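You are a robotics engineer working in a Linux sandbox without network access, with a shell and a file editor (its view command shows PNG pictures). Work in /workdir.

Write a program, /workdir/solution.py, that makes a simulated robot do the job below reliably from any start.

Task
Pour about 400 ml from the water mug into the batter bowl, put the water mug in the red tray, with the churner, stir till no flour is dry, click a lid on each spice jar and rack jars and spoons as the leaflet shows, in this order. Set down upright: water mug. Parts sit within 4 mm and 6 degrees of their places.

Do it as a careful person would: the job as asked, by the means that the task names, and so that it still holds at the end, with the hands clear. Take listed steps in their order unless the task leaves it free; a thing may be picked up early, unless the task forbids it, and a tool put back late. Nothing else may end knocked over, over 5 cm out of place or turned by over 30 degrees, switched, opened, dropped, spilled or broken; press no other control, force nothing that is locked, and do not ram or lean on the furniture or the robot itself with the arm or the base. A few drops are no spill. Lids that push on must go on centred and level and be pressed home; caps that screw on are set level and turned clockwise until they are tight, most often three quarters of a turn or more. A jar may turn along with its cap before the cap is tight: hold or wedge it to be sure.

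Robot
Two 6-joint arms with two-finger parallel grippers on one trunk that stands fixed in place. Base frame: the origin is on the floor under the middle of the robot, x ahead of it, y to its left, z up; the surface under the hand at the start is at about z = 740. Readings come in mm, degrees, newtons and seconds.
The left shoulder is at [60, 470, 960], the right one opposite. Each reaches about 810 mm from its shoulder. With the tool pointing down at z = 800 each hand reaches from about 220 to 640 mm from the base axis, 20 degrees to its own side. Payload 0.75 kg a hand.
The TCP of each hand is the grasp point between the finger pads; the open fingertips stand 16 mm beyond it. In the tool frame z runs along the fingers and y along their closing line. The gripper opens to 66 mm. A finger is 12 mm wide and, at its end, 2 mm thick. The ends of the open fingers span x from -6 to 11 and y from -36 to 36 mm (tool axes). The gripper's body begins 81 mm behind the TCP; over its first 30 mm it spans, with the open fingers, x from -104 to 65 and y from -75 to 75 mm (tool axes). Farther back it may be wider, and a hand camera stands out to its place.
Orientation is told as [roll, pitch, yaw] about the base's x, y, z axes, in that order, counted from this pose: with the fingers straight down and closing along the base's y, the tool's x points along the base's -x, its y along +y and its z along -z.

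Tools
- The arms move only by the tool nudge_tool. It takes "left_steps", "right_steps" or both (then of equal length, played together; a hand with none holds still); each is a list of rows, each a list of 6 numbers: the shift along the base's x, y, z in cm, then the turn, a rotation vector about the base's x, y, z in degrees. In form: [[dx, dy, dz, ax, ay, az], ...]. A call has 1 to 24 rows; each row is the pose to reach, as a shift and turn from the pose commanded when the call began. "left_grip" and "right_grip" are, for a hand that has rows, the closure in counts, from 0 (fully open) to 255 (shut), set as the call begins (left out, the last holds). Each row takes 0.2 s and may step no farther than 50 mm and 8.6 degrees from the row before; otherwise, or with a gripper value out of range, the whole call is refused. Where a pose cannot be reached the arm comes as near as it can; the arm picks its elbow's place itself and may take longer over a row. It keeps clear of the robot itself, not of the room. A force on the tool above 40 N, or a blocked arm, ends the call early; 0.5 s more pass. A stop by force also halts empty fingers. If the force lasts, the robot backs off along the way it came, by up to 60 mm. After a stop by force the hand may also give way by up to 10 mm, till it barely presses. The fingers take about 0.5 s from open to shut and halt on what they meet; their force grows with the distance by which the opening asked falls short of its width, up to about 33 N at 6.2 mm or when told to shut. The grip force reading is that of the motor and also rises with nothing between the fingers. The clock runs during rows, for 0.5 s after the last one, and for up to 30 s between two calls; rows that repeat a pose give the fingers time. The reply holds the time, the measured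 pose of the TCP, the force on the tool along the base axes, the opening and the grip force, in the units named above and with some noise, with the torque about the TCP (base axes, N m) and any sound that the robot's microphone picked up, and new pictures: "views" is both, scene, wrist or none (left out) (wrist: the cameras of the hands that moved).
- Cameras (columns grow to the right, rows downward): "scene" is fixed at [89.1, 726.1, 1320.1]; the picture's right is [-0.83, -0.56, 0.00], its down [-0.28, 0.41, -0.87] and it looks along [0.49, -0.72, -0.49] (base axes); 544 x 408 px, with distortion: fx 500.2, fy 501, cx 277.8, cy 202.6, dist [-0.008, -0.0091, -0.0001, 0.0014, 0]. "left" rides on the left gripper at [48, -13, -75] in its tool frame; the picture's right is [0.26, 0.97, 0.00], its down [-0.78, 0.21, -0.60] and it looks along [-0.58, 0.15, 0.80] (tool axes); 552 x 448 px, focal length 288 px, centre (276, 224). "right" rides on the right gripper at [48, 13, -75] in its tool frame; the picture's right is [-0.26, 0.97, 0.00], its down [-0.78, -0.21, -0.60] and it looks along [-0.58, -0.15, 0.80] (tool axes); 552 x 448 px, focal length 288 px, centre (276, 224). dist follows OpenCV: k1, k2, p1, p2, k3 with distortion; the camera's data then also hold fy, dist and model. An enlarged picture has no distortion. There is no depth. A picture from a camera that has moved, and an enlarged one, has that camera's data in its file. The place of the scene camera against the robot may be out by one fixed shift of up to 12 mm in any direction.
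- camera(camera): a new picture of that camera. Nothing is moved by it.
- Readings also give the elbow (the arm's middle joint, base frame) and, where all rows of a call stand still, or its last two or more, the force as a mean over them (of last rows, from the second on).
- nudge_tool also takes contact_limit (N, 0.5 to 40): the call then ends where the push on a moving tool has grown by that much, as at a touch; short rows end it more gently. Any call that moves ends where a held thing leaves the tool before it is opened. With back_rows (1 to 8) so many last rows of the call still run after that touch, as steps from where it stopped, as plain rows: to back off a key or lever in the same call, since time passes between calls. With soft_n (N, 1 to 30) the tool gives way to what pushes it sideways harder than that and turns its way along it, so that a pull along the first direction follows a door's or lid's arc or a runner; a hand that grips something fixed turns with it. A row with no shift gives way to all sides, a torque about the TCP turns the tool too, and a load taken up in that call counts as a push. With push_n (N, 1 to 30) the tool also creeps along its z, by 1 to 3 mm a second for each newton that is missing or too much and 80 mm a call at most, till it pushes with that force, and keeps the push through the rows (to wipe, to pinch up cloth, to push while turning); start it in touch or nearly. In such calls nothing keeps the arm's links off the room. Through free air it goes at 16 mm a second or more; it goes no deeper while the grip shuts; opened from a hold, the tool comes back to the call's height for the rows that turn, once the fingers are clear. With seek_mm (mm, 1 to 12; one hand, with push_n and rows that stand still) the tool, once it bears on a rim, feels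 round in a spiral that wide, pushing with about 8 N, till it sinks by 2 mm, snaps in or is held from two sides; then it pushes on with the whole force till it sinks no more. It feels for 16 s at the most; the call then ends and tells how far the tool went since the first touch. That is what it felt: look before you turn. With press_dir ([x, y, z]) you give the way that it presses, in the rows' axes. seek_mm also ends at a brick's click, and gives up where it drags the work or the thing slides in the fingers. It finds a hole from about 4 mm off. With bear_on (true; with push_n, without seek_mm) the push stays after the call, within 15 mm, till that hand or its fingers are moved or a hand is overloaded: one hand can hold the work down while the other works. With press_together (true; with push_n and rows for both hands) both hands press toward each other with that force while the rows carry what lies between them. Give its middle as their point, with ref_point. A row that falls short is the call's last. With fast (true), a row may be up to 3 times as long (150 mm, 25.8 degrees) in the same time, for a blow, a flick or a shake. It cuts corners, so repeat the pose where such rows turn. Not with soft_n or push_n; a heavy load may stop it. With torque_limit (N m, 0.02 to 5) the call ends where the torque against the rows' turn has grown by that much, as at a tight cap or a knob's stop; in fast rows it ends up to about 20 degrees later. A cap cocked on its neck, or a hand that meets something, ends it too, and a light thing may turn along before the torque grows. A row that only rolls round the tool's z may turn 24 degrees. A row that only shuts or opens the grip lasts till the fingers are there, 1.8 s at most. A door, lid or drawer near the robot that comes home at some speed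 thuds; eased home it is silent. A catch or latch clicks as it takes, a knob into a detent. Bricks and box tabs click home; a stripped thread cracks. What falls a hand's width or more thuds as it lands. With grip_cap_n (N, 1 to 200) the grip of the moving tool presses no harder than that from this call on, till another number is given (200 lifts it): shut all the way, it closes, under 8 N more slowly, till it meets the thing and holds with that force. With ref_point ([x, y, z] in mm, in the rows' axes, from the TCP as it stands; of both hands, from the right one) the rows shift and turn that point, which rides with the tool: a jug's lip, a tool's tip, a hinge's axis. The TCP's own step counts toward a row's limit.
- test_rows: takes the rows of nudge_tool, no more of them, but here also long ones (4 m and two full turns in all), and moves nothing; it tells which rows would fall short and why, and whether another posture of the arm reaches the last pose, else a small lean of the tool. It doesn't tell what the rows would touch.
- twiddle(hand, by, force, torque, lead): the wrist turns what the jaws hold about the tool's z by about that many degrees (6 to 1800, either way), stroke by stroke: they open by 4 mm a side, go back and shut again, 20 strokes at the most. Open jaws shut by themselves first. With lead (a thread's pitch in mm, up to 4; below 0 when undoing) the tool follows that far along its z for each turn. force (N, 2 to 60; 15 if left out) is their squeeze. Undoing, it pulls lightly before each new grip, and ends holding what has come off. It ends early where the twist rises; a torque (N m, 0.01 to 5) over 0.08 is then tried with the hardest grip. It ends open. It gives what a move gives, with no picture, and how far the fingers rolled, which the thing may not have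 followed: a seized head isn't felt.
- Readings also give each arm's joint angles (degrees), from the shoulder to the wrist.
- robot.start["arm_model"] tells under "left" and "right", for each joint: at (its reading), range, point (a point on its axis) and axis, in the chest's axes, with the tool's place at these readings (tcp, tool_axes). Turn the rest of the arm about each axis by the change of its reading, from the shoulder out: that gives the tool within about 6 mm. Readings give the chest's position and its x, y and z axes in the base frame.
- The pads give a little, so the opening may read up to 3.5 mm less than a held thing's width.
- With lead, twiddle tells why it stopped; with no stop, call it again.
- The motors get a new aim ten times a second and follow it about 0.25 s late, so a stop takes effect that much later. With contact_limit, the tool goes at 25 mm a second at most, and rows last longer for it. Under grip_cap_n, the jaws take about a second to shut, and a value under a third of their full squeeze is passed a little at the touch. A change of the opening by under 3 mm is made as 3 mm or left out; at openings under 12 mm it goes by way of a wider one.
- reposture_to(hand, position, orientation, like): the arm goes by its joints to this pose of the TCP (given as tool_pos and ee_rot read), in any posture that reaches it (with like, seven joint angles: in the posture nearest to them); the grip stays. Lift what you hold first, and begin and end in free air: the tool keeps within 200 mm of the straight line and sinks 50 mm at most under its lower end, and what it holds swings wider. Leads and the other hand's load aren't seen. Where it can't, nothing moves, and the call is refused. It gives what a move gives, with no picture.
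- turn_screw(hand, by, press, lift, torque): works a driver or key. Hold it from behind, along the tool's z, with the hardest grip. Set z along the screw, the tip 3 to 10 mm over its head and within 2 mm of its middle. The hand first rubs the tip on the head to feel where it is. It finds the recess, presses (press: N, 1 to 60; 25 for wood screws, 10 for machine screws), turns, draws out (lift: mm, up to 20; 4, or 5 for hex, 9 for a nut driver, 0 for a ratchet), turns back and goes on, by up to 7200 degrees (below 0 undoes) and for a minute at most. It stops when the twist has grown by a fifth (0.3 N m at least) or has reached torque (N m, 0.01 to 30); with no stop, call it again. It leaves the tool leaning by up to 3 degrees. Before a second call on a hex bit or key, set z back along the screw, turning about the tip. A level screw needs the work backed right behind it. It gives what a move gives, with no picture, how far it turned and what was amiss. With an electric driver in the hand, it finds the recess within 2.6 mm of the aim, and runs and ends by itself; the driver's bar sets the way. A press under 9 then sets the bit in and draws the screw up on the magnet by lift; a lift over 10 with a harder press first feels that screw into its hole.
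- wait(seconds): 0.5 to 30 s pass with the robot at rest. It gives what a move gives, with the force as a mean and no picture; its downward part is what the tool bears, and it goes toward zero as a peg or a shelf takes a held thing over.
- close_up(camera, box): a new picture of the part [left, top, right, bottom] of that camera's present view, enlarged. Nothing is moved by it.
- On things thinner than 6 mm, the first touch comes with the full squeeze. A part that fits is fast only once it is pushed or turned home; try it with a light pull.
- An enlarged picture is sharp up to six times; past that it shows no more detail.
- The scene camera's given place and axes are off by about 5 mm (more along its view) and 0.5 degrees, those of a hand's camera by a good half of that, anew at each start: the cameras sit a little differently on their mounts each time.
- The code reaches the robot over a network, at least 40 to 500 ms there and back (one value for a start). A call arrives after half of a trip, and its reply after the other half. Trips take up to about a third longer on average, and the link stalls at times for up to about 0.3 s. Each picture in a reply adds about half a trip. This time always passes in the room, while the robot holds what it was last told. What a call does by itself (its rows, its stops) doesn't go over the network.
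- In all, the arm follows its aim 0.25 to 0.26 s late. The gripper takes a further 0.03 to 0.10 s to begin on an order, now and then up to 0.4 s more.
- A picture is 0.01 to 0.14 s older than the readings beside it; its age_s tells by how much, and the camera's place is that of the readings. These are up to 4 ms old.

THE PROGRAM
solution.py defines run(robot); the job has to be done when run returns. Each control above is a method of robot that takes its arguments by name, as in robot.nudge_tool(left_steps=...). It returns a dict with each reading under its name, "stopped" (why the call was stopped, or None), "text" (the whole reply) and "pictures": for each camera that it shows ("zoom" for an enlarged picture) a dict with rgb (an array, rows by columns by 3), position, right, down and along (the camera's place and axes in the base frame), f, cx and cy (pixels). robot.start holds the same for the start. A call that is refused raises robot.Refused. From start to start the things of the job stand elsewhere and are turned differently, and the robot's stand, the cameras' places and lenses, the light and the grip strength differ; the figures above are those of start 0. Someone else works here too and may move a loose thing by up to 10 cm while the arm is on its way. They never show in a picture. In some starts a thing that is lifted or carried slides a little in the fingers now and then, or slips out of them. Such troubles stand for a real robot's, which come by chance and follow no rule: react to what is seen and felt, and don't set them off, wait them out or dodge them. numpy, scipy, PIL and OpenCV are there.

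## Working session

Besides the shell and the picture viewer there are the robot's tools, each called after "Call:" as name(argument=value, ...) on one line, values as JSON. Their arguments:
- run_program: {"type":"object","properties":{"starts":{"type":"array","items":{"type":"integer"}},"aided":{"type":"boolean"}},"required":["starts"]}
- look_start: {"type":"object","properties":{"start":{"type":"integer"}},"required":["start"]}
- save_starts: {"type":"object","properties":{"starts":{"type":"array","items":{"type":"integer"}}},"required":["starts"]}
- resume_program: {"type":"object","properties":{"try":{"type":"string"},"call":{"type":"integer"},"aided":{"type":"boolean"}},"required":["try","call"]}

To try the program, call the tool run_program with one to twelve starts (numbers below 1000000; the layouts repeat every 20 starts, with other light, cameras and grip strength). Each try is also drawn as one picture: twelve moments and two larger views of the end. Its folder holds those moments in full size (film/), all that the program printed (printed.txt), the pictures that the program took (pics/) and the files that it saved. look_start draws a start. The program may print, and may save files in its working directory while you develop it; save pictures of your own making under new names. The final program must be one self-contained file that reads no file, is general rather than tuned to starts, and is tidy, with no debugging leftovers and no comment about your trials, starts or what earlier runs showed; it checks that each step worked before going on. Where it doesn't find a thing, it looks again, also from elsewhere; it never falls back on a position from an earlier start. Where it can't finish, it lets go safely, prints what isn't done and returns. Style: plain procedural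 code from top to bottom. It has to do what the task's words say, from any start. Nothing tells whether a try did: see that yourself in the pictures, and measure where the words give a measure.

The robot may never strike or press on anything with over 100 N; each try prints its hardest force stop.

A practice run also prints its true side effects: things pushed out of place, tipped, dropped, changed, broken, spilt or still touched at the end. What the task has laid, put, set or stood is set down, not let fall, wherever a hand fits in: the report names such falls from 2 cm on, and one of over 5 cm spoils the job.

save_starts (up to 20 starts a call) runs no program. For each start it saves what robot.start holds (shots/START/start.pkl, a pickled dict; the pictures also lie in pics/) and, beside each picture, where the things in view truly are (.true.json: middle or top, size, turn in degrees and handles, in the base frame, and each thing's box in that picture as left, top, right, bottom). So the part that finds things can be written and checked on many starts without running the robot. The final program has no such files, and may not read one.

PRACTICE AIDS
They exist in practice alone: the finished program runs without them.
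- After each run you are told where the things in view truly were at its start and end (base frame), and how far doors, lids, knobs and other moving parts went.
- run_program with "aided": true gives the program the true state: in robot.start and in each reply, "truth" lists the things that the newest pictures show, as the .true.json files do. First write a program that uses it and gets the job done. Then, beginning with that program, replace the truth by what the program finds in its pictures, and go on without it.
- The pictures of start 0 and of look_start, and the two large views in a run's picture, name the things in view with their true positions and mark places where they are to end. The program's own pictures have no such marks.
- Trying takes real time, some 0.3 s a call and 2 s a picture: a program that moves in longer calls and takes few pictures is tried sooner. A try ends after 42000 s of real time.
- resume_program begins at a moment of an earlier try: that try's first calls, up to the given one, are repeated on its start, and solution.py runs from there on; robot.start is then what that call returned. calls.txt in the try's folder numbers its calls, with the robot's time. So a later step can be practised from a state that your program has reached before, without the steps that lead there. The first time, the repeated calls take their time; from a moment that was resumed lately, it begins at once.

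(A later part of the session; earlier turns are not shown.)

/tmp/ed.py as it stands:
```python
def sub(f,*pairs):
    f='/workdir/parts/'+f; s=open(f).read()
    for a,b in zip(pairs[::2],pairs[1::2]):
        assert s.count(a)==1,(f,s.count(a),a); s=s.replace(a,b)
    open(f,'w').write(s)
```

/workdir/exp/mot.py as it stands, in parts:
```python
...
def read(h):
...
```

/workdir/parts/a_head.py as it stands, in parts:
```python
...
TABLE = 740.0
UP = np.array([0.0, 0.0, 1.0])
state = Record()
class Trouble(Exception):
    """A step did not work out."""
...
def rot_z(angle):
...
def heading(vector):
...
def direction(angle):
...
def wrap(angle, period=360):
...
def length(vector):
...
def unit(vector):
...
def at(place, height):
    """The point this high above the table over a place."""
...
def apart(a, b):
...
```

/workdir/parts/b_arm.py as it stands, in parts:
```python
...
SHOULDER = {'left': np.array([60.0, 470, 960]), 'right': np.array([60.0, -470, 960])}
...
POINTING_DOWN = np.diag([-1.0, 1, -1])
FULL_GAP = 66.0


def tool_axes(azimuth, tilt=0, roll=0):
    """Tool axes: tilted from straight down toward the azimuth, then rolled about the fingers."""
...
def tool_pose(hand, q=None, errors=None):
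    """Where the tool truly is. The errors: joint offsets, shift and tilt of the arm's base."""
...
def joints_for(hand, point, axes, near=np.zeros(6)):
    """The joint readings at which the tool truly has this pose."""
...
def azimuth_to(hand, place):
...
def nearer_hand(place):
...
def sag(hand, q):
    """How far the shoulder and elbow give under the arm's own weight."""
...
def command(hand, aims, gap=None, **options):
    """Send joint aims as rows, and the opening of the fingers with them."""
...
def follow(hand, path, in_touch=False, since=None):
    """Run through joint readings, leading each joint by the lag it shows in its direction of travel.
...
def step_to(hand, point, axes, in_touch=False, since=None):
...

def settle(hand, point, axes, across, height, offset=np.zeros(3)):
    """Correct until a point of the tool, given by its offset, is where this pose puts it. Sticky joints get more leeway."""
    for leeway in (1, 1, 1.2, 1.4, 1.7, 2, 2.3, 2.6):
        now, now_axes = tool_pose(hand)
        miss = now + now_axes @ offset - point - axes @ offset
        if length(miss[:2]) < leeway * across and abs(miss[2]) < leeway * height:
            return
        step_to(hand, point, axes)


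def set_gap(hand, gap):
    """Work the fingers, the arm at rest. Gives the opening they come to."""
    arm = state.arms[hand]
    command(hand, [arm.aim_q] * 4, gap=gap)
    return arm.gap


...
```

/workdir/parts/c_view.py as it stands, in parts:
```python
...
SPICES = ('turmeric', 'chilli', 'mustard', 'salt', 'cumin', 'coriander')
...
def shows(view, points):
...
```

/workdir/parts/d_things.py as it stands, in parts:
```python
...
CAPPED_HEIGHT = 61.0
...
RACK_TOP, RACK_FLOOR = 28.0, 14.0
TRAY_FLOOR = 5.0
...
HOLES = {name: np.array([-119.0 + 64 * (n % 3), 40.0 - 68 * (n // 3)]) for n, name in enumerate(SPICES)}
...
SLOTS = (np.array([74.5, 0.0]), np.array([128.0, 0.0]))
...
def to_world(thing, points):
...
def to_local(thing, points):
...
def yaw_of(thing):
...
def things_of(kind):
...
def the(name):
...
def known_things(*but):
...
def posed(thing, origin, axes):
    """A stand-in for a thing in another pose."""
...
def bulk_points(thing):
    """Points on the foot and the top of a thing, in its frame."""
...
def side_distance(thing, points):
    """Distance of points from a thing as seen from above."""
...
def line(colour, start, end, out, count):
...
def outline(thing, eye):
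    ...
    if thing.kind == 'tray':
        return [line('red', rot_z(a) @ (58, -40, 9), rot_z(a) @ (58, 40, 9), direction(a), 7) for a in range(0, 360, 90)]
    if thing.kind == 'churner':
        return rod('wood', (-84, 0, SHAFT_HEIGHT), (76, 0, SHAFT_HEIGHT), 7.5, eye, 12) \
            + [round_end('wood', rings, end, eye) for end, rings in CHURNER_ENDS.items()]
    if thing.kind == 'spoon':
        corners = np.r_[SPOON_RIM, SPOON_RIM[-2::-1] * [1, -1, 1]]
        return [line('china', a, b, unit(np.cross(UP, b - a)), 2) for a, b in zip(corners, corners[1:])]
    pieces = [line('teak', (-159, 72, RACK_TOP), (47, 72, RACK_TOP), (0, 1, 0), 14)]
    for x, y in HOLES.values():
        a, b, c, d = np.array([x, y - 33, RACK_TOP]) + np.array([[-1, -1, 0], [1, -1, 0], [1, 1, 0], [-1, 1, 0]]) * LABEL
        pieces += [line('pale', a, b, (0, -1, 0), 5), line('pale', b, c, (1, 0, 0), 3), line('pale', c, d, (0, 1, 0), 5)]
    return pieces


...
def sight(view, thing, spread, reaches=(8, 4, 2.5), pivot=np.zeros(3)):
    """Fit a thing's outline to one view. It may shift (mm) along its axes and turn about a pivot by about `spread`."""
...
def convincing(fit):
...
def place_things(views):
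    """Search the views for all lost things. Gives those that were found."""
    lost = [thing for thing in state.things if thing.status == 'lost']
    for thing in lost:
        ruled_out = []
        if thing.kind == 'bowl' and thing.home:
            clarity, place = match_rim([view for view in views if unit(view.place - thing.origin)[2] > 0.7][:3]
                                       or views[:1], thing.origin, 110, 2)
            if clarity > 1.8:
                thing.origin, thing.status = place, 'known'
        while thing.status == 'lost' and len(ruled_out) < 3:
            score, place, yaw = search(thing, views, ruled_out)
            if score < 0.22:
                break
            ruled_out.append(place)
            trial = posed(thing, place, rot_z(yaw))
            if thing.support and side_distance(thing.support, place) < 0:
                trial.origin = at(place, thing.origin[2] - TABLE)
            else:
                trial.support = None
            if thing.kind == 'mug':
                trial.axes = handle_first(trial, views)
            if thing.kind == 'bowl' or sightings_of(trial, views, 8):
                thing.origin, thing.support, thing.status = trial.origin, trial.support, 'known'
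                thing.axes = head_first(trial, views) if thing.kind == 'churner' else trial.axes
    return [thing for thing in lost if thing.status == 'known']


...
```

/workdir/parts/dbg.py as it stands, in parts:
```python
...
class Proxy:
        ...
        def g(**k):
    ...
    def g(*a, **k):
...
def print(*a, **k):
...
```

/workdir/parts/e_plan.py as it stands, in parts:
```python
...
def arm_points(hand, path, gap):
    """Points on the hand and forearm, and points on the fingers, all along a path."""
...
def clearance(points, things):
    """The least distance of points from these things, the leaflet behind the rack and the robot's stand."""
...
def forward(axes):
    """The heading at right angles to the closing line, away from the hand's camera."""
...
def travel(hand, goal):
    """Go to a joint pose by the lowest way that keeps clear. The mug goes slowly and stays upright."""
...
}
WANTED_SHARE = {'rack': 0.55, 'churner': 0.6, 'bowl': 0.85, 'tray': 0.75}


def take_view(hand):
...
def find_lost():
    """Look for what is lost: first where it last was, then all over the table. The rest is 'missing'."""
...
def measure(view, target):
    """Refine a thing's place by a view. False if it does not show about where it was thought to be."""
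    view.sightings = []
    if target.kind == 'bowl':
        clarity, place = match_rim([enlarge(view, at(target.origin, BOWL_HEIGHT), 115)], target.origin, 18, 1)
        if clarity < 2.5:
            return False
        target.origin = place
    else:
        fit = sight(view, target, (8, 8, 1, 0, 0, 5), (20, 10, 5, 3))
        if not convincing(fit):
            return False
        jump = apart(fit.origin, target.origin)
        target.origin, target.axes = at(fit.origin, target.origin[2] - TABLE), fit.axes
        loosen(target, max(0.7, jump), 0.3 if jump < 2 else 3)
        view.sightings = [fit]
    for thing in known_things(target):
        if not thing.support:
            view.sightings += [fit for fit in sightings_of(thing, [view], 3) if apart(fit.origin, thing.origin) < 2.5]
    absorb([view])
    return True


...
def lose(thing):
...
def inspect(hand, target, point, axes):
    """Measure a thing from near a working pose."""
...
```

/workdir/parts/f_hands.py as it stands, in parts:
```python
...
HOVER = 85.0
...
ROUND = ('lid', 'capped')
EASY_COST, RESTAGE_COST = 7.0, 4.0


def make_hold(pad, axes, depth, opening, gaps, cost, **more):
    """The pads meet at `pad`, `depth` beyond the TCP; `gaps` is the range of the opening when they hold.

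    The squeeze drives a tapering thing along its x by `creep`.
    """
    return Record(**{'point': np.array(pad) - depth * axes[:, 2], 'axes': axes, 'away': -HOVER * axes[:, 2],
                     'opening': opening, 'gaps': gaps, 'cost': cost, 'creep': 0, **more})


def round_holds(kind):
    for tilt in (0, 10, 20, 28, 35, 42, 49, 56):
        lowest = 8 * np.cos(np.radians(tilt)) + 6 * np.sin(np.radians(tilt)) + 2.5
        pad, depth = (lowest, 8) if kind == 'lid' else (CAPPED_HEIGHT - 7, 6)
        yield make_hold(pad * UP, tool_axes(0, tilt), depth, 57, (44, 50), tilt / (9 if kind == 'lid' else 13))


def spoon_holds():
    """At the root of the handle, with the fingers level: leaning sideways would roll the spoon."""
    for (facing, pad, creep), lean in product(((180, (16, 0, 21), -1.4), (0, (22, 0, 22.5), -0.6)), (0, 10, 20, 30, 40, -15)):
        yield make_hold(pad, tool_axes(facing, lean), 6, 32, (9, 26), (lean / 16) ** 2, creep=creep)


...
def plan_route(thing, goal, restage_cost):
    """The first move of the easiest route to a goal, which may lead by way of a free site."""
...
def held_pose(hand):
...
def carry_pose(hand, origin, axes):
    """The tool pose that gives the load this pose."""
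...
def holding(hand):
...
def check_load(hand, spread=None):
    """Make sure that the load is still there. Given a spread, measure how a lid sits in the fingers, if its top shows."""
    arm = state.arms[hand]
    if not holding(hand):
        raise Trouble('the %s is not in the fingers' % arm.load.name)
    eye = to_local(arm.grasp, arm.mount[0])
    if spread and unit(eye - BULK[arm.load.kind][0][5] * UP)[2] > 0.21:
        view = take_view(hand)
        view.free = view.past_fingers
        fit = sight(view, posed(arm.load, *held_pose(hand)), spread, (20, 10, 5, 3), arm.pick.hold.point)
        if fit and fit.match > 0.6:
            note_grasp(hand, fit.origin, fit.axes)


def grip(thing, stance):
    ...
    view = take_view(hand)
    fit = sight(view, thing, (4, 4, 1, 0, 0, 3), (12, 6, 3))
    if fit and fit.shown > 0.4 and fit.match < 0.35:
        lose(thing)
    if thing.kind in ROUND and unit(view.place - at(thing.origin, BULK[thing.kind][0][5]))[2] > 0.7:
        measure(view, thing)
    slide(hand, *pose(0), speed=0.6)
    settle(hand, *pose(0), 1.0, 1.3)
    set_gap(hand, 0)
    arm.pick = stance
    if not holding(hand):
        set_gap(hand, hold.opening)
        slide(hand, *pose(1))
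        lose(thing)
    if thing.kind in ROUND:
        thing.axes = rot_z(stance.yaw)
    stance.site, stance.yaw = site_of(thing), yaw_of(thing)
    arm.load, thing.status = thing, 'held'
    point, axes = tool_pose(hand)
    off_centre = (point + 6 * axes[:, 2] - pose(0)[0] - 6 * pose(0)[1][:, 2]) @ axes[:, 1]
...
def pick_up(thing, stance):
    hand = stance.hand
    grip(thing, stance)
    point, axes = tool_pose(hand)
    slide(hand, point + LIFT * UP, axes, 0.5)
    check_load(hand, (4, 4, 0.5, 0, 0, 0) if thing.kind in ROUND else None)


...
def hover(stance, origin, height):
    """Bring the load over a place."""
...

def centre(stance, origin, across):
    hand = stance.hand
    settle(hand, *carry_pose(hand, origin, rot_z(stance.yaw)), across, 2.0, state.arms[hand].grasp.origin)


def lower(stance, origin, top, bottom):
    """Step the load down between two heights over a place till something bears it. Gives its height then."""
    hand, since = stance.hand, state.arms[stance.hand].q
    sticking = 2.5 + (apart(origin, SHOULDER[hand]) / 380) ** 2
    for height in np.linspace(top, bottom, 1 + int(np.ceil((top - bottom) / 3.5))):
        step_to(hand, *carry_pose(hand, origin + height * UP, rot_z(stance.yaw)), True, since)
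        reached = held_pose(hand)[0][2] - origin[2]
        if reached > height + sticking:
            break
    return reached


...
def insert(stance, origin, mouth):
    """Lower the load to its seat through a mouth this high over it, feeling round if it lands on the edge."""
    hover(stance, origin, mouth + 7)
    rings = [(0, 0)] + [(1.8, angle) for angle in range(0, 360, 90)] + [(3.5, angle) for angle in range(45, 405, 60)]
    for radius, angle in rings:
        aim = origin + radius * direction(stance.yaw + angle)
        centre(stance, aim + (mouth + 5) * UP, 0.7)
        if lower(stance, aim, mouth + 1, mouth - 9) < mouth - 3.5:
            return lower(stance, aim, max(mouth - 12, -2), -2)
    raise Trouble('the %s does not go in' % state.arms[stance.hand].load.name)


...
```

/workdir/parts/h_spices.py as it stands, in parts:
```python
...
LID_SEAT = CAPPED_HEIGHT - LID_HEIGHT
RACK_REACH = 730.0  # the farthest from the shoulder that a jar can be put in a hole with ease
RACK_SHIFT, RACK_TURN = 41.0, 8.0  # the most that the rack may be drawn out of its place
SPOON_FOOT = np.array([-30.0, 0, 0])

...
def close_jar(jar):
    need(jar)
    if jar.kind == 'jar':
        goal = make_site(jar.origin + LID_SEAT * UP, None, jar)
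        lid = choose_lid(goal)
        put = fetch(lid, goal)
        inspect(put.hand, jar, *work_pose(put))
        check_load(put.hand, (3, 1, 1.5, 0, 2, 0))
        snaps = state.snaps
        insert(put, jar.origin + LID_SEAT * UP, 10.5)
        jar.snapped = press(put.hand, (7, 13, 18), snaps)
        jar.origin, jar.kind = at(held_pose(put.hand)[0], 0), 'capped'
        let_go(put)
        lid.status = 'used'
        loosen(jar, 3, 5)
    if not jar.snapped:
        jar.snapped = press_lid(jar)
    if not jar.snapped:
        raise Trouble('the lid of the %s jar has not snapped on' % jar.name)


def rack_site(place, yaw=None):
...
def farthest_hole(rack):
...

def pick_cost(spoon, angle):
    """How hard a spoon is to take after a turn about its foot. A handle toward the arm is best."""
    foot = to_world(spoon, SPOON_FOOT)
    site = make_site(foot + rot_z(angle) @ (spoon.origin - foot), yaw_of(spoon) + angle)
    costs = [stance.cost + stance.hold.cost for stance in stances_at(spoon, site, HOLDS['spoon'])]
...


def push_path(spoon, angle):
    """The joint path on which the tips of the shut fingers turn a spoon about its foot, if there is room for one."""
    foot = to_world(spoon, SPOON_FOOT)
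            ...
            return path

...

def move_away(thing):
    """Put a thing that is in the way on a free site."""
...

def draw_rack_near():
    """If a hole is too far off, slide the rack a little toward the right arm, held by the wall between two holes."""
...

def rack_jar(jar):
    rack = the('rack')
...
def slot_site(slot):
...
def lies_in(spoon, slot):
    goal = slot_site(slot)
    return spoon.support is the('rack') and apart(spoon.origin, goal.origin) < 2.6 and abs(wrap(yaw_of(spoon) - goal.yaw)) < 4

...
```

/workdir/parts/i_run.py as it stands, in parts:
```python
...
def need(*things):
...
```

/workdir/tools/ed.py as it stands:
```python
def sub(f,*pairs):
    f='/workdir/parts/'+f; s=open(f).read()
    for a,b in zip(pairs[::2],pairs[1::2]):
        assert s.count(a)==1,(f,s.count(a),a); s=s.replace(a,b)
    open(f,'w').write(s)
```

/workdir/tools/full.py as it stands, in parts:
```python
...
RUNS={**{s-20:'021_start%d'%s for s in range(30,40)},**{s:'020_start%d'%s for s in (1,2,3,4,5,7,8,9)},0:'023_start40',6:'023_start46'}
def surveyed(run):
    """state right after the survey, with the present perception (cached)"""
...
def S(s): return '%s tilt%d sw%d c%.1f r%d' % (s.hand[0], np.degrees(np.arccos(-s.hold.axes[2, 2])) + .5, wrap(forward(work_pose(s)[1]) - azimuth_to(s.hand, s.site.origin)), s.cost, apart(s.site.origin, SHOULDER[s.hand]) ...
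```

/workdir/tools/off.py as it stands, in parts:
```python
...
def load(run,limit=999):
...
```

```bash
cd /workdir && python - <<'E'
exec(open('tools/ed.py').read())
sub('d_things.py',
"""(0, 1, 0), 14)]
""","""(0, 1, 0), 14)]
    if eye[0] > -159:
        pieces.append(line('teak', (-158.5, -72, RACK_TOP), (-158.5, 72, RACK_TOP), (-1, 0, 0), 10))
""",
"""        pieces += [line('pale', a, b, (0, -1, 0), 5), line('pale', b, c, (1, 0, 0), 3), line('pale', c, d, (0, 1, 0), 5)]
""","""        pieces += [line('pale', a, b, (0, -1, 0), 5), line('pale', b, c, (1, 0, 0), 3),
                   line('pale', c, d, (0, 1, 0), 5), line('pale', d, a, (-1, 0, 0), 3)]
""")
E
cat > /tmp/q.py <<'E'
exec(open('/workdir/tools/full.py').read())
np.set_printoptions(precision=1)
rng=np.random.default_rng(0)
def meas(view,t):
    fits=[sight(view,t,(8,8,1,0,0,5),r) for r in ((6,3),(20,10,5,3))]
    return max(filter(None,fits),key=lambda f:f.match,default=None)
good=[];bad=[]
for run in ('41','43','44','45','47','48','49','57'):
    o=[]
    for p in pickle.load(open('/tmp/pic_%s.pkl'%run,'rb')):
        n,view,state.things=pickle.loads(p); rack=the('rack')
        f=meas(view,rack); d=to_local(rack,f.origin); o.append('%.2f[%.1f]'%(f.match,d[0]))
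        if run=='43': continue
        for k in range(14):
            sh=rng.uniform(-1,1,3)*[[20,20,0],[100,100,0]][k%2]; g=meas(view,posed(rack,f.origin+sh,rot_z(rng.uniform(-3,3))@f.axes))
            if g: (good if apart(g.origin,f.origin)<1.5 else bad).append((g.match,g.shown*g.match,*to_local(f,g.origin)[:2]))
    print(run,' '.join(o))
good=np.array(good);bad=np.array(bad); print(len(good),np.percentile(good[:,0],[0,2,10,50]),len(bad)); np.set_printoptions(precision=2); print(np.histogram(bad[:,0],[0,.5,.6,.7,.75,.8,.85,.9,1.01])[0]); print(bad[bad[:,0]>.78])
E
python /tmp/q.py
```

```text
41 1.00[-0.1] 1.00[0.0] 1.00[-0.4] 1.00[-0.0] 1.00[-0.3] 1.00[-0.1] 1.00[-0.8] 1.00[-0.4]
43 0.80[0.1] 0.79[-0.1] 0.78[-0.3] 0.74[-0.3] 0.75[0.0]
44 1.00[-0.2] 0.96[-0.4] 0.98[-0.3] 1.00[-0.1] 1.00[-0.2] 1.00[-0.0] 1.00[-0.2] 1.00[-0.1] 0.98[-0.5]
45 0.97[-0.1] 0.96[0.0] 1.00[-0.5] 1.00[0.2] 0.98[-0.3] 1.00[-0.4] 1.00[-0.1] 1.00[-0.3] 1.00[-0.4]
47 1.00[-0.2] 0.96[-0.1] 0.99[-0.3] 1.00[0.1] 1.00[-0.3] 1.00[-0.5] 1.00[-0.3] 1.00[-0.8]
48 1.00[-0.7] 0.96[0.4] 0.91[-0.1] 0.98[-0.3] 1.00[-0.1] 1.00[-0.4] 1.00[-0.4] 0.97[-0.2] 1.00[-0.3] 0.96[-0.4] 1.00[-0.5]
49 1.00[-1.4] 0.98[1.1] 1.00[-0.5] 1.00[-0.5] 1.00[-0.0] 1.00[-0.3] 1.00[-0.4] 1.00[-0.3]
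57 1.00[-0.3] 1.00[-0.2] 0.98[-0.3] 1.00[-0.2] 1.00[-0.1] 1.00[-0.1] 1.00[0.2] 1.00[-0.7] 0.98[0.1] 0.97[0.3]
155 [0.3 0.6 0.9 1. ] 670
[446  59  90  40  18   4   5   8]
[[  0.85   0.29  64.05   0.42]
 [  0.8    0.37  63.97   0.16]
 [  1.     0.25 -64.05   0.02]
 [  1.     0.44 -63.95   0.06]
 [  0.79   0.35  10.78  -0.06]
 [  0.79   0.35  10.8   -0.06]
 [  0.81   0.35  10.72  -0.07]
 [  0.87   0.12  98.34  -2.68]
 [  0.96   0.44 -64.12  -0.18]
 [  1.     0.29  -0.18  68.33]
 [  0.81   0.54 -64.    -0.06]
 [  0.92   0.37 -64.08   0.08]
 [  0.88   0.25  73.53   0.19]
 [  0.79   0.32  -2.55   2.22]
 [  0.83   0.2   -0.56 -69.97]
 [  0.96   0.22 -64.29  -0.02]
 [  0.78   0.27 -64.16   0.06]
 [  0.78   0.27 -64.12   0.03]
 [  0.88   0.19 -64.14 -67.94]
 [  0.92   0.3   -0.17  68.3 ]
 [  1.     0.22 -63.99  67.88]
 [  0.86   0.46  10.45   0.11]]
```

```bash
cd /workdir && python - <<'E'
exec(open('tools/ed.py').read())
sub('b_arm.py',
'''def settle(hand, point, axes, across, height, offset=np.zeros(3)):
    """Correct until a point of the tool, given by its offset, is where this pose puts it. Sticky joints get more leeway."""
    for leeway in (1, 1, 1.2, 1.4, 1.7, 2, 2.3, 2.6):
        now, now_axes = tool_pose(hand)
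        miss = now + now_axes @ offset - point - axes @ offset
        if length(miss[:2]) < leeway * across and abs(miss[2]) < leeway * height:
            return
        step_to(hand, point, axes)


def set_gap(hand, gap):
    """Work the fingers, the arm at rest. Gives the opening they come to."""
    arm = state.arms[hand]
    command(hand, [arm.aim_q] * 4, gap=gap)
    return arm.gap
''','''def settle(hand, point, axes, across, height, offset=np.zeros(3), way=UP):
    """Correct until a point of the tool, given by its offset, is where this pose puts it.

    The miss is judged in height and across a line that rises along `way`. Sticky joints get more leeway.
    """
    for leeway in (1, 1, 1.2, 1.4, 1.7, 2, 2.3, 2.6):
        now, now_axes = tool_pose(hand)
        miss = now + now_axes @ offset - point - axes @ offset
        if length(miss - miss[2] * way) < leeway * across and abs(miss[2]) < leeway * height:
            return
        if leeway > 1.2 and miss[2] > 7:
            state.arms[hand].adrift = True
            raise Trouble('something is under the %s hand' % hand)
        step_to(hand, point, axes)


def set_gap(hand, gap, squeeze=FULL_SQUEEZE):
    """Work the fingers, the arm at rest."""
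    command(hand, [state.arms[hand].aim_q] * (4 if squeeze == FULL_SQUEEZE else 7), gap=gap, grip_cap_n=squeeze)
''',
"FULL_GAP = 66.0\n","FULL_GAP, FULL_SQUEEZE = 66.0, 200\n")
sub('e_plan.py',
"""        fit = sight(view, target, (8, 8, 1, 0, 0, 5), (20, 10, 5, 3))
        if not convincing(fit):
            return False
""","""        fits = [sight(view, target, (8, 8, 1, 0, 0, 5), reaches) for reaches in ((6, 4, 3), (20, 10, 5, 3))]
        fit = max(filter(convincing, fits), key=lambda fit: fit.match, default=None)
        if not fit or (target.kind == 'rack' and fit.match < RACK_MATCH):
            return False
""",
"'tray': 0.75}\n","'tray': 0.75}\nRACK_MATCH = 0.85  # the labels repeat, so a shifted outline matches in part\n")
sub('d_things.py',
"""        ruled_out = []
        if thing.kind == 'bowl' and thing.home:""","""        ruled_out = []
        if thing.kind == 'spoon' and thing.home:
            thing.support = the('rack')
        if thing.kind == 'bowl' and thing.home:""",
"trial.origin = at(place, thing.origin[2] - TABLE)","trial.origin = at(place, RACK_FLOOR if thing.support.kind == 'rack' else TRAY_FLOOR)")
sub('f_hands.py',
'''    The squeeze drives a tapering thing along its x by `creep`.
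    """
    return Record(**{'point': np.array(pad) - depth * axes[:, 2], 'axes': axes, 'away': -HOVER * axes[:, 2],
                     'opening': opening, 'gaps': gaps, 'cost': cost, 'creep': 0, **more})
''','''    The fingers shut with each of `squeezes` in turn, which drives the thing along its x by `creep`.
    """
    return Record(**{'point': np.array(pad) - depth * axes[:, 2], 'axes': axes, 'away': -HOVER * axes[:, 2], 'opening': opening,
                     'gaps': gaps, 'cost': cost, 'squeezes': (FULL_SQUEEZE,), 'creep': 0, **more})
''',
"""        pad, depth = (lowest, 8) if kind == 'lid' else (CAPPED_HEIGHT - 7, 6)
        yield make_hold(pad * UP, tool_axes(0, tilt), depth, 57, (44, 50), tilt / (9 if kind == 'lid' else 13))
""","""        if kind == 'lid':
            yield make_hold(lowest * UP, tool_axes(0, tilt), 8, 57, (44, 50), tilt / 9)
        else:
            yield make_hold((CAPPED_HEIGHT - 7) * UP, tool_axes(0, tilt), 6, 57, (44, 50), tilt / 13, creep=-tilt / 60)
""",
'''    """At the root of the handle, with the fingers level: leaning sideways would roll the spoon."""
    for (facing, pad, creep), lean in product(((180, (16, 0, 21), -1.4), (0, (22, 0, 22.5), -0.6)), (0, 10, 20, 30, 40, -15)):
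        yield make_hold(pad, tool_axes(facing, lean), 6, 32, (9, 26), (lean / 16) ** 2, creep=creep)
''','''    """At the root of the handle, level and gently, or the spoon rolls. It sits best with its handle toward the camera."""
    for (facing, pad, cost), lean in product(((180, (14, 0, 21), 0), (0, (25, 0, 23.5), 6)), (0, 10, 20, 30, 40, -15)):
        yield make_hold(pad, tool_axes(facing, lean), 6, 32, (1.5, 26), cost + (lean / 16) ** 2, squeezes=(7, 14), creep=-0.9)
''',
'''    """Make sure that the load is still there. Given a spread, measure how a lid sits in the fingers, if its top shows."""
    arm = state.arms[hand]
    if not holding(hand):
        raise Trouble('the %s is not in the fingers' % arm.load.name)
''','''    """Make sure that the load is still there. Given a spread, measure how a lid sits in the fingers, if its top shows."""
    arm = state.arms[hand]
    if not holding(hand) or (arm.load.kind == 'spoon' and arm.gap < SPOON_GAP):
        raise Trouble('the %s has slipped' % arm.load.name)
''',
"EASY_COST, RESTAGE_COST = 7.0, 4.0\n","EASY_COST, RESTAGE_COST = 7.0, 4.0\nSPOON_GAP = 15.0  # at a smaller opening a spoon has rolled in the fingers\n",
"""    set_gap(hand, 0)
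    arm.pick = stance
    if not holding(hand):
""","""    for squeeze in hold.squeezes:
        set_gap(hand, 0, squeeze)
    arm.pick = stance
    if not holding(hand) or (thing.kind == 'spoon' and arm.gap < SPOON_GAP):
""",
"if thing.kind in ROUND else None)","if thing.kind == 'lid' else None)",
'''def centre(stance, origin, across):
    hand = stance.hand
    settle(hand, *carry_pose(hand, origin, rot_z(stance.yaw)), across, 2.0, state.arms[hand].grasp.origin)
''','''def centre(stance, origin, across, way=UP):
    hand = stance.hand
    settle(hand, *carry_pose(hand, origin, rot_z(stance.yaw)), across, 2.0, state.arms[hand].grasp.origin, way)


def sticking(hand, place):
    """How far a hand that is lowered in free air may stay above its aim."""
    return 2.5 + (apart(place, SHOULDER[hand]) / 380) ** 2
''',
"""    sticking = 2.5 + (apart(origin, SHOULDER[hand]) / 380) ** 2
""","",
"""        if reached > height + sticking:
            break
    return reached
""",'''        if reached > height + sticking(hand, origin):
            break
    return reached


def probe(stance, mouth):
    """Try if the load passes a mouth. Only the shoulder moves, so the load does not skid if it lands on the edge."""
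    hand, arm = stance.hand, state.arms[stance.hand]
    reach = apart(mouth, SHOULDER[hand])
    way = UP + (SHOULDER[hand][2] - mouth[2]) / reach * direction(azimuth_to(hand, mouth))
    centre(stance, mouth - UP + 7.5 * way, 0.7, way)
    shoulder = np.eye(6)[1]
    rest = arm.q - sag(hand, arm.q) + np.where(shoulder, arm.lag[1], arm.lag.mean(0))
    level = mouth[2] - 4
    drop = held_pose(hand)[0][2] - level
    for beyond in np.arange(1, sticking(hand, mouth) + 1, 2):
        goal = rest + shoulder * np.degrees((drop + beyond) / reach)
        command(hand, [(arm.aim_q + goal) / 2, goal, goal])
        if held_pose(hand)[0][2] < level:
            return True
    return False
''',
'''    hover(stance, origin, mouth + 7)
    rings = [(0, 0)] + [(1.8, angle) for angle in range(0, 360, 90)] + [(3.5, angle) for angle in range(45, 405, 60)]
    for radius, angle in rings:
        aim = origin + radius * direction(stance.yaw + angle)
        centre(stance, aim + (mouth + 5) * UP, 0.7)
        if lower(stance, aim, mouth + 1, mouth - 9) < mouth - 3.5:
            return lower(stance, aim, max(mouth - 12, -2), -2)
    raise Trouble('the %s does not go in' % state.arms[stance.hand].load.name)
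''','''    hover(stance, origin, mouth + 9)
    rings = [(0, 0)] + [(2, angle) for angle in (0, 180, 60, 240, 120, 300)] + [(3.8, angle) for angle in range(0, 360, 45)]
    for radius, angle in rings:
        aim = origin + radius * direction(stance.yaw + angle)
        if probe(stance, aim + mouth * UP) and lower(stance, aim, mouth - 8, -2) < 7:
            return True
    return False
''',
'"""Lower the load to its seat through a mouth this high over it, feeling round if it lands on the edge."""',
'"""Lower the load to its seat through a mouth this high over it, feeling round if it lands on the edge. True if it is in."""')
s=open('parts/h_spices.py').read()
a=s.index('def push_path'); b=s.index('def move_away')
s=s[:a]+'''def push_path(thing, line):
    """The joint path that takes the tips of the shut fingers down to a line in a thing's frame, along it and up again.

    None if there is no room for one.
    """
    hand, tips = nearer_hand(thing.origin), to_world(thing, line)
    tips = [tips[0] + height * UP for height in (50, 30, 12)] + list(tips) + [tips[-1] + height * UP for height in (20, 50)]
    for swerve, tilt in product((0, 15, -15, 30, -30), range(10, 56, 4)):
        axes = tool_axes(azimuth_to(hand, tips[0]) + swerve, tilt)
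        path = [joints_for(hand, tip - 16 * axes[:, 2], axes) for tip in tips]
        if max(map(strain, path)) < 2.5 and clearance(np.concatenate(arm_points(hand, path, 0)), known_things(thing)) > 5:
            return path


def push(thing, line):
    """Look at a thing, push it along a line in its frame, and find it again."""
    hand, path = nearer_hand(thing.origin), push_path(thing, line)
    if not path:
        raise Trouble('there is no room to push the %s' % thing.name)
    set_gap(hand, FULL_GAP)
    inspect(hand, thing, *tool_pose(hand, path[len(path) // 2]))
    path = push_path(thing, line) or path
    set_gap(hand, 0)
    travel(hand, path[0])
    thing.status = 'lost'
    follow(hand, path[1:4])
    settle(hand, *tool_pose(hand, path[3]), 2.5, 2.0)
    follow(hand, path[4:], in_touch=True)
    find_lost()
    need(thing)


def sweep(angle):
    """The line on which a fingertip turns a spoon about its foot by this angle."""
    return [SPOON_FOOT + 66 * direction(a) + 15 * UP for a in np.linspace(-38 * np.sign(angle), angle - 19 * np.sign(angle), 9)]


def turn_within_reach(spoon):
    """Push the handle of a far spoon round, where that makes it much easier to take."""
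    for _ in range(0 if spoon.support else 3):
        costs = {angle: pick_cost(spoon, angle) + 3 for angle in (-70, -50, -30, 30, 50, 70) if push_path(spoon, sweep(angle))}
        as_it_lies = pick_cost(spoon, 0)
        if not costs or as_it_lies < min(*costs.values(), 20):
            return
        push(spoon, sweep(min(costs, key=costs.get)))


'''+s[b:]
a=s.index('def draw_rack_near'); b=s.index('def rack_jar')
s=s[:a]+'''def drawn(rack, hole, pull):
    """The rack as it comes to lie when a hole is drawn along. It turns the more, the farther that is from its middle."""
    lever = rack.axes @ np.r_[hole, 0]
    spin = rot_z(np.degrees(np.cross(lever, pull)[2] / (RACK_GYRATION ** 2 + lever @ lever)))
    return posed(rack, rack.origin + lever + pull - spin @ lever, spin @ rack.axes)


def best_pull(rack):
    """The front hole and the pull on it that bring all holes within reach, or as near to that as the rack may be moved."""
    toward = direction(azimuth_to('right', farthest_hole(rack)) + 180)
    fixed = [thing for thing in known_things(rack) if thing.kind in ('bowl', 'tray', 'churner')]
    choices = [(overreach(rack) - 8, None, None)]
    for name, distance in product(SPICES[3:], range(6, 60, 2)):
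        goal = drawn(rack, HOLES[name], distance * toward)
        turned = abs(wrap(yaw_of(goal) - yaw_of(rack.home)))
        if apart(goal.origin, rack.home.origin) < RACK_SHIFT and turned < RACK_TURN \\
                and clearance(to_world(goal, bulk_points(rack)), fixed) > 0:
            choices.append((overreach(goal) + turned / 5 + distance / 20, HOLES[name], distance * toward))
    return min(choices, key=lambda choice: choice[0])[1:]


def draw_rack_near():
    """If a hole is too far off, hook the fingertips into the front row and draw the rack a little toward the right arm."""
    rack = the('rack')
    need(rack)
    for _ in range(2):
        hole, pull = best_pull(rack)
        if hole is None:
            return
        goal, way = drawn(rack, hole, pull), unit(pull) @ rack.axes
        line = [np.r_[hole, RACK_FLOOR + 5 - 2 * t] + (t * (length(pull) + HOOK_PLAY) - 8) * way for t in np.linspace(0, 1, 12)]
        wrist = to_world(rack, line[-1] + 80 * way)
        for thing in sorted(known_things(), key=lambda thing: apart(thing.origin, wrist)):
            if thing.kind in ('capped', 'spoon') and not thing.support:
                in_front = side_distance(goal, to_world(thing, bulk_points(thing))).min() < 12
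                if in_front or (apart(thing.origin, wrist) < 130 and not push_path(rack, line)):
                    move_away(thing)
        push(rack, line)


'''+s[b:]
open('parts/h_spices.py','w').write(s)
sub('h_spices.py',
"RACK_SHIFT, RACK_TURN = 41.0, 8.0  # the most that the rack may be drawn out of its place\n",
"RACK_SHIFT, RACK_TURN = 40.0, 14.0  # the most that the rack may be drawn out of its place\nRACK_GYRATION = 110.0\nHOOK_PLAY = 10.0  # how far the fingertips move in a hole before they bear on its edge\n",
"""def pick_cost(spoon""",'''def overreach(rack):
    return max(0, apart(farthest_hole(rack), SHOULDER['right']) - RACK_REACH)


def pick_cost(spoon''',
"""        check_load(put.hand, (3, 1, 1.5, 0, 2, 0))
        snaps = state.snaps
        insert(put, jar.origin + LID_SEAT * UP, 10.5)
""","""        check_load(put.hand, (2, 1, 4, 0, 1, 0))
        snaps = state.snaps
        if not insert(put, jar.origin + LID_SEAT * UP, 10.5):
            raise Trouble('the lid does not go on the %s jar' % jar.name)
""",
"""    check_load(put.hand, (3, 1, 1.5, 0, 2, 0))
    put.site = rack_site(HOLES[jar.name])
    height = insert(put, put.site.origin, RACK_TOP - RACK_FLOOR)
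    if height > 7:
        raise Trouble('the %s jar sticks in its hole' % jar.name)
""","""    check_load(put.hand, (0, 0, 4, 0, 0, 0))
    put.site = rack_site(HOLES[jar.name])
    if not insert(put, put.site.origin, RACK_TOP - RACK_FLOOR):
        lose(rack)
""",
"< 2.6 and","< 2.8 and")
E
grep -n "set_gap(.*)" parts/*.py | grep -v "^\S*\s*set_gap\|def set_gap"
cat > /tmp/b.py <<'E'
exec(open('/workdir/tools/full.py').read())
np.set_printoptions(precision=1)
def pick_up(t,s): o.append('move %s %s'%(t.name,S(s))); globals()['cur']=t
def set_down(s): cur.origin=s.site.origin; cur.axes=rot_z(s.yaw); o.append('to %s'%to_local(the('rack'),cur.origin)[:2].round())
def push(t,line):
    p=push_path(t,line)
    if not p: raise Trouble('no room')
    a=tool_pose('right',p[3])[1]; tl='t%d sw%d'%(np.degrees(np.arccos(-a[2,2]))+.5,wrap(forward(a)-azimuth_to('right',to_world(t,line[0]))))
    if t.kind=='rack':
        hole,pull=best_pull(t); g=drawn(t,hole,pull); o.append('drag over%.0f hole%d d%.0f %s -> over%.0f shift%.0f turn%.1f'%(overreach(t),hole[0],length(pull),tl,overreach(g),apart(g.origin,t.home.origin),wrap(yaw_of(g)-yaw_of(t.home)))); t.origin,t.axes=g.origin,g.axes
    else:
        e=heading(line[-1]-SPOON_FOOT); angle=round(e+19*np.sign(e)); foot=to_world(t,SPOON_FOOT); t.origin=foot+rot_z(angle)@(t.origin-foot); t.axes=rot_z(angle)@t.axes; o.append('>%d %s c%.1f'%(angle,tl,pick_cost(t,0)))
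for L in ([int(a) for a in sys.argv[1:]] or sorted(RUNS)):
    surveyed(RUNS[L]); rack=the('rack'); t=time.time()
    o=[]
    for j in things_of('lid'): j.status='used'
    for j in things_of('jar'): j.kind='capped'
    try: draw_rack_near()
    except Trouble as e: o.append(str(e))
    for j in things_of('capped'): j.origin=rack_site(HOLES[j.name]).origin; j.support=rack
    for sp,slot in zip(sorted(things_of('spoon'), key=lambda spoon: spoon.origin[0]), SLOTS):
        o.append('SP r%d psi%d c%.1f'%(apart(sp.origin,SHOULDER['right']),wrap(yaw_of(sp)-180-azimuth_to('right',sp.origin)),pick_cost(sp,0)))
        turn_within_reach(sp); g=slot_site(slot); pick,put=plan_route(sp,g,RESTAGE_COST)
        o.append('NONE' if not pick else ('f0 ' if pick.hold.cost>=6 and pick.hold.point[0]>0 and pick.hold.axes[0,0]<0 else '')+('' if put.site is g else 'restage'))
        sp.origin=g.origin; sp.axes=rot_z(g.yaw); sp.support=rack
    print(L,' | '.join(filter(None,o)),'%.0fs'%(time.time()-t),flush=True)
E
(python /tmp/b.py 0 1 2 3 4 5 6 7 8 9 > /tmp/o1 & python /tmp/b.py 10 11 12 13 14 15 16 17 18 19 > /tmp/o2; wait); cat /tmp/o1 /tmp/o2
```

```text
0 move salt r tilt0 sw0 c0.0 r577 | to [-124. -392.] | drag over60 hole-55 d52 t34 sw0 -> over3 shift40 turn11.5 | SP r626 psi79 c20.8 | >-70 t22 sw0 c0.5 | SP r714 psi101 c21.1 | >30 t46 sw0 c21.4 | NONE 1s
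1 SP r377 psi-9 c0.1 | SP r507 psi89 c1.5 1s
2 drag over46 hole-55 d42 t34 sw-15 -> over0 shift32 turn9.3 | SP r348 psi-9 c0.1 | SP r549 psi97 c1.7 1s
3 move turmeric r tilt10 sw0 c0.0 r585 | to [  36. -330.] | move cumin r tilt0 sw0 c0.0 r544 | to [ -12. -254.] | move spoon 2 r tilt0 sw59 c0.3 r559 | to [ 293. -140.] | drag over57 hole-55 d52 t34 sw0 -> over2 shift40 turn11.4 | SP r452 psi0 c0.0 | SP r647 psi73 c20.8 | >-70 t26 sw0 c0.4 1s
4 drag over22 hole9 d22 t14 sw0 -> over0 shift22 turn1.0 | SP r515 psi93 c1.6 | SP r593 psi85 c4.7 | >-70 t14 sw0 c0.2 1s
5 SP r471 psi66 c1.0 | SP r639 psi89 c21.0 | >-70 t26 sw0 c0.6 1s
6 move salt r tilt0 sw0 c0.0 r558 | to [ 172. -188.] | drag over57 hole-55 d52 t34 sw0 -> over1 shift40 turn11.5 | SP r582 psi79 c1.8 | SP r685 psi105 c21.1 | >-30 t46 sw0 c20.8 | >-70 t34 sw0 c1.6 1s
7 SP r423 psi42 c0.6 | SP r590 psi167 c4.5 | restage 1s
8 drag over15 hole9 d14 t14 sw0 -> over0 shift14 turn0.5 | SP r425 psi-83 c1.4 | SP r529 psi-37 c0.5 1s
9 move chilli r tilt20 sw8 c0.0 r635 | to [ -89. -205.] | drag over14 hole9 d14 t14 sw0 -> over0 shift14 turn0.4 | SP r538 psi100 c1.8 | SP r688 psi50 c20.5 | >-50 t34 sw0 c3.5 1s
10 SP r482 psi-43 c0.6 | SP r640 psi40 c3.7 0s
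11 move spoon 2 r tilt0 sw79 c0.4 r540 | to [ 246. -199.] | move mustard r tilt20 sw0 c0.0 r622 | to [271. -49.] | drag over54 hole-55 d52 t38 sw15 -> over0 shift40 turn11.3 | SP r392 psi0 c0.0 | SP r661 psi164 c14.8 | f0 restage 1s
12 move spoon 1 r tilt0 sw-92 c0.7 r526 | to [ 361. -115.] | drag over49 hole-55 d46 t30 sw0 -> over0 shift35 turn10.1 | SP r470 psi0 c0.0 | SP r628 psi-133 c12.1 | >70 t22 sw0 c1.5 1s
13 move chilli r tilt10 sw0 c0.0 r606 | to [ -79. -342.] | drag over32 hole9 d32 t18 sw0 -> over0 shift32 turn1.0 | SP r380 psi-143 c3.1 | SP r651 psi87 c20.9 | >-70 t30 sw0 c0.6 1s
14 SP r527 psi90 c1.5 | SP r644 psi-68 c20.7 | >70 t26 sw0 c0.5 1s
15 drag over51 hole-55 d50 t34 sw0 -> over0 shift39 turn10.7 | SP r518 psi89 c1.5 | SP r683 psi23 c6.0 1s
16 SP r496 psi136 c2.8 | SP r597 psi88 c20.9 | >-70 t18 sw0 c0.2 1s
17 SP r418 psi-141 c3.0 | SP r661 psi173 c13.5 | f0 restage 1s
18 drag over10 hole9 d10 t14 sw0 -> over0 shift10 turn0.3 | SP r545 psi94 c1.7 | SP r634 psi74 c20.8 | >-70 t22 sw0 c0.4 1s
19 move salt r tilt0 sw0 c0.4 r579 | to [   9. -295.] | drag over55 hole-55 d50 t34 sw0 -> over0 shift38 turn11.1 | SP r460 psi103 c1.9 | SP r566 psi96 c1.7 1s
```

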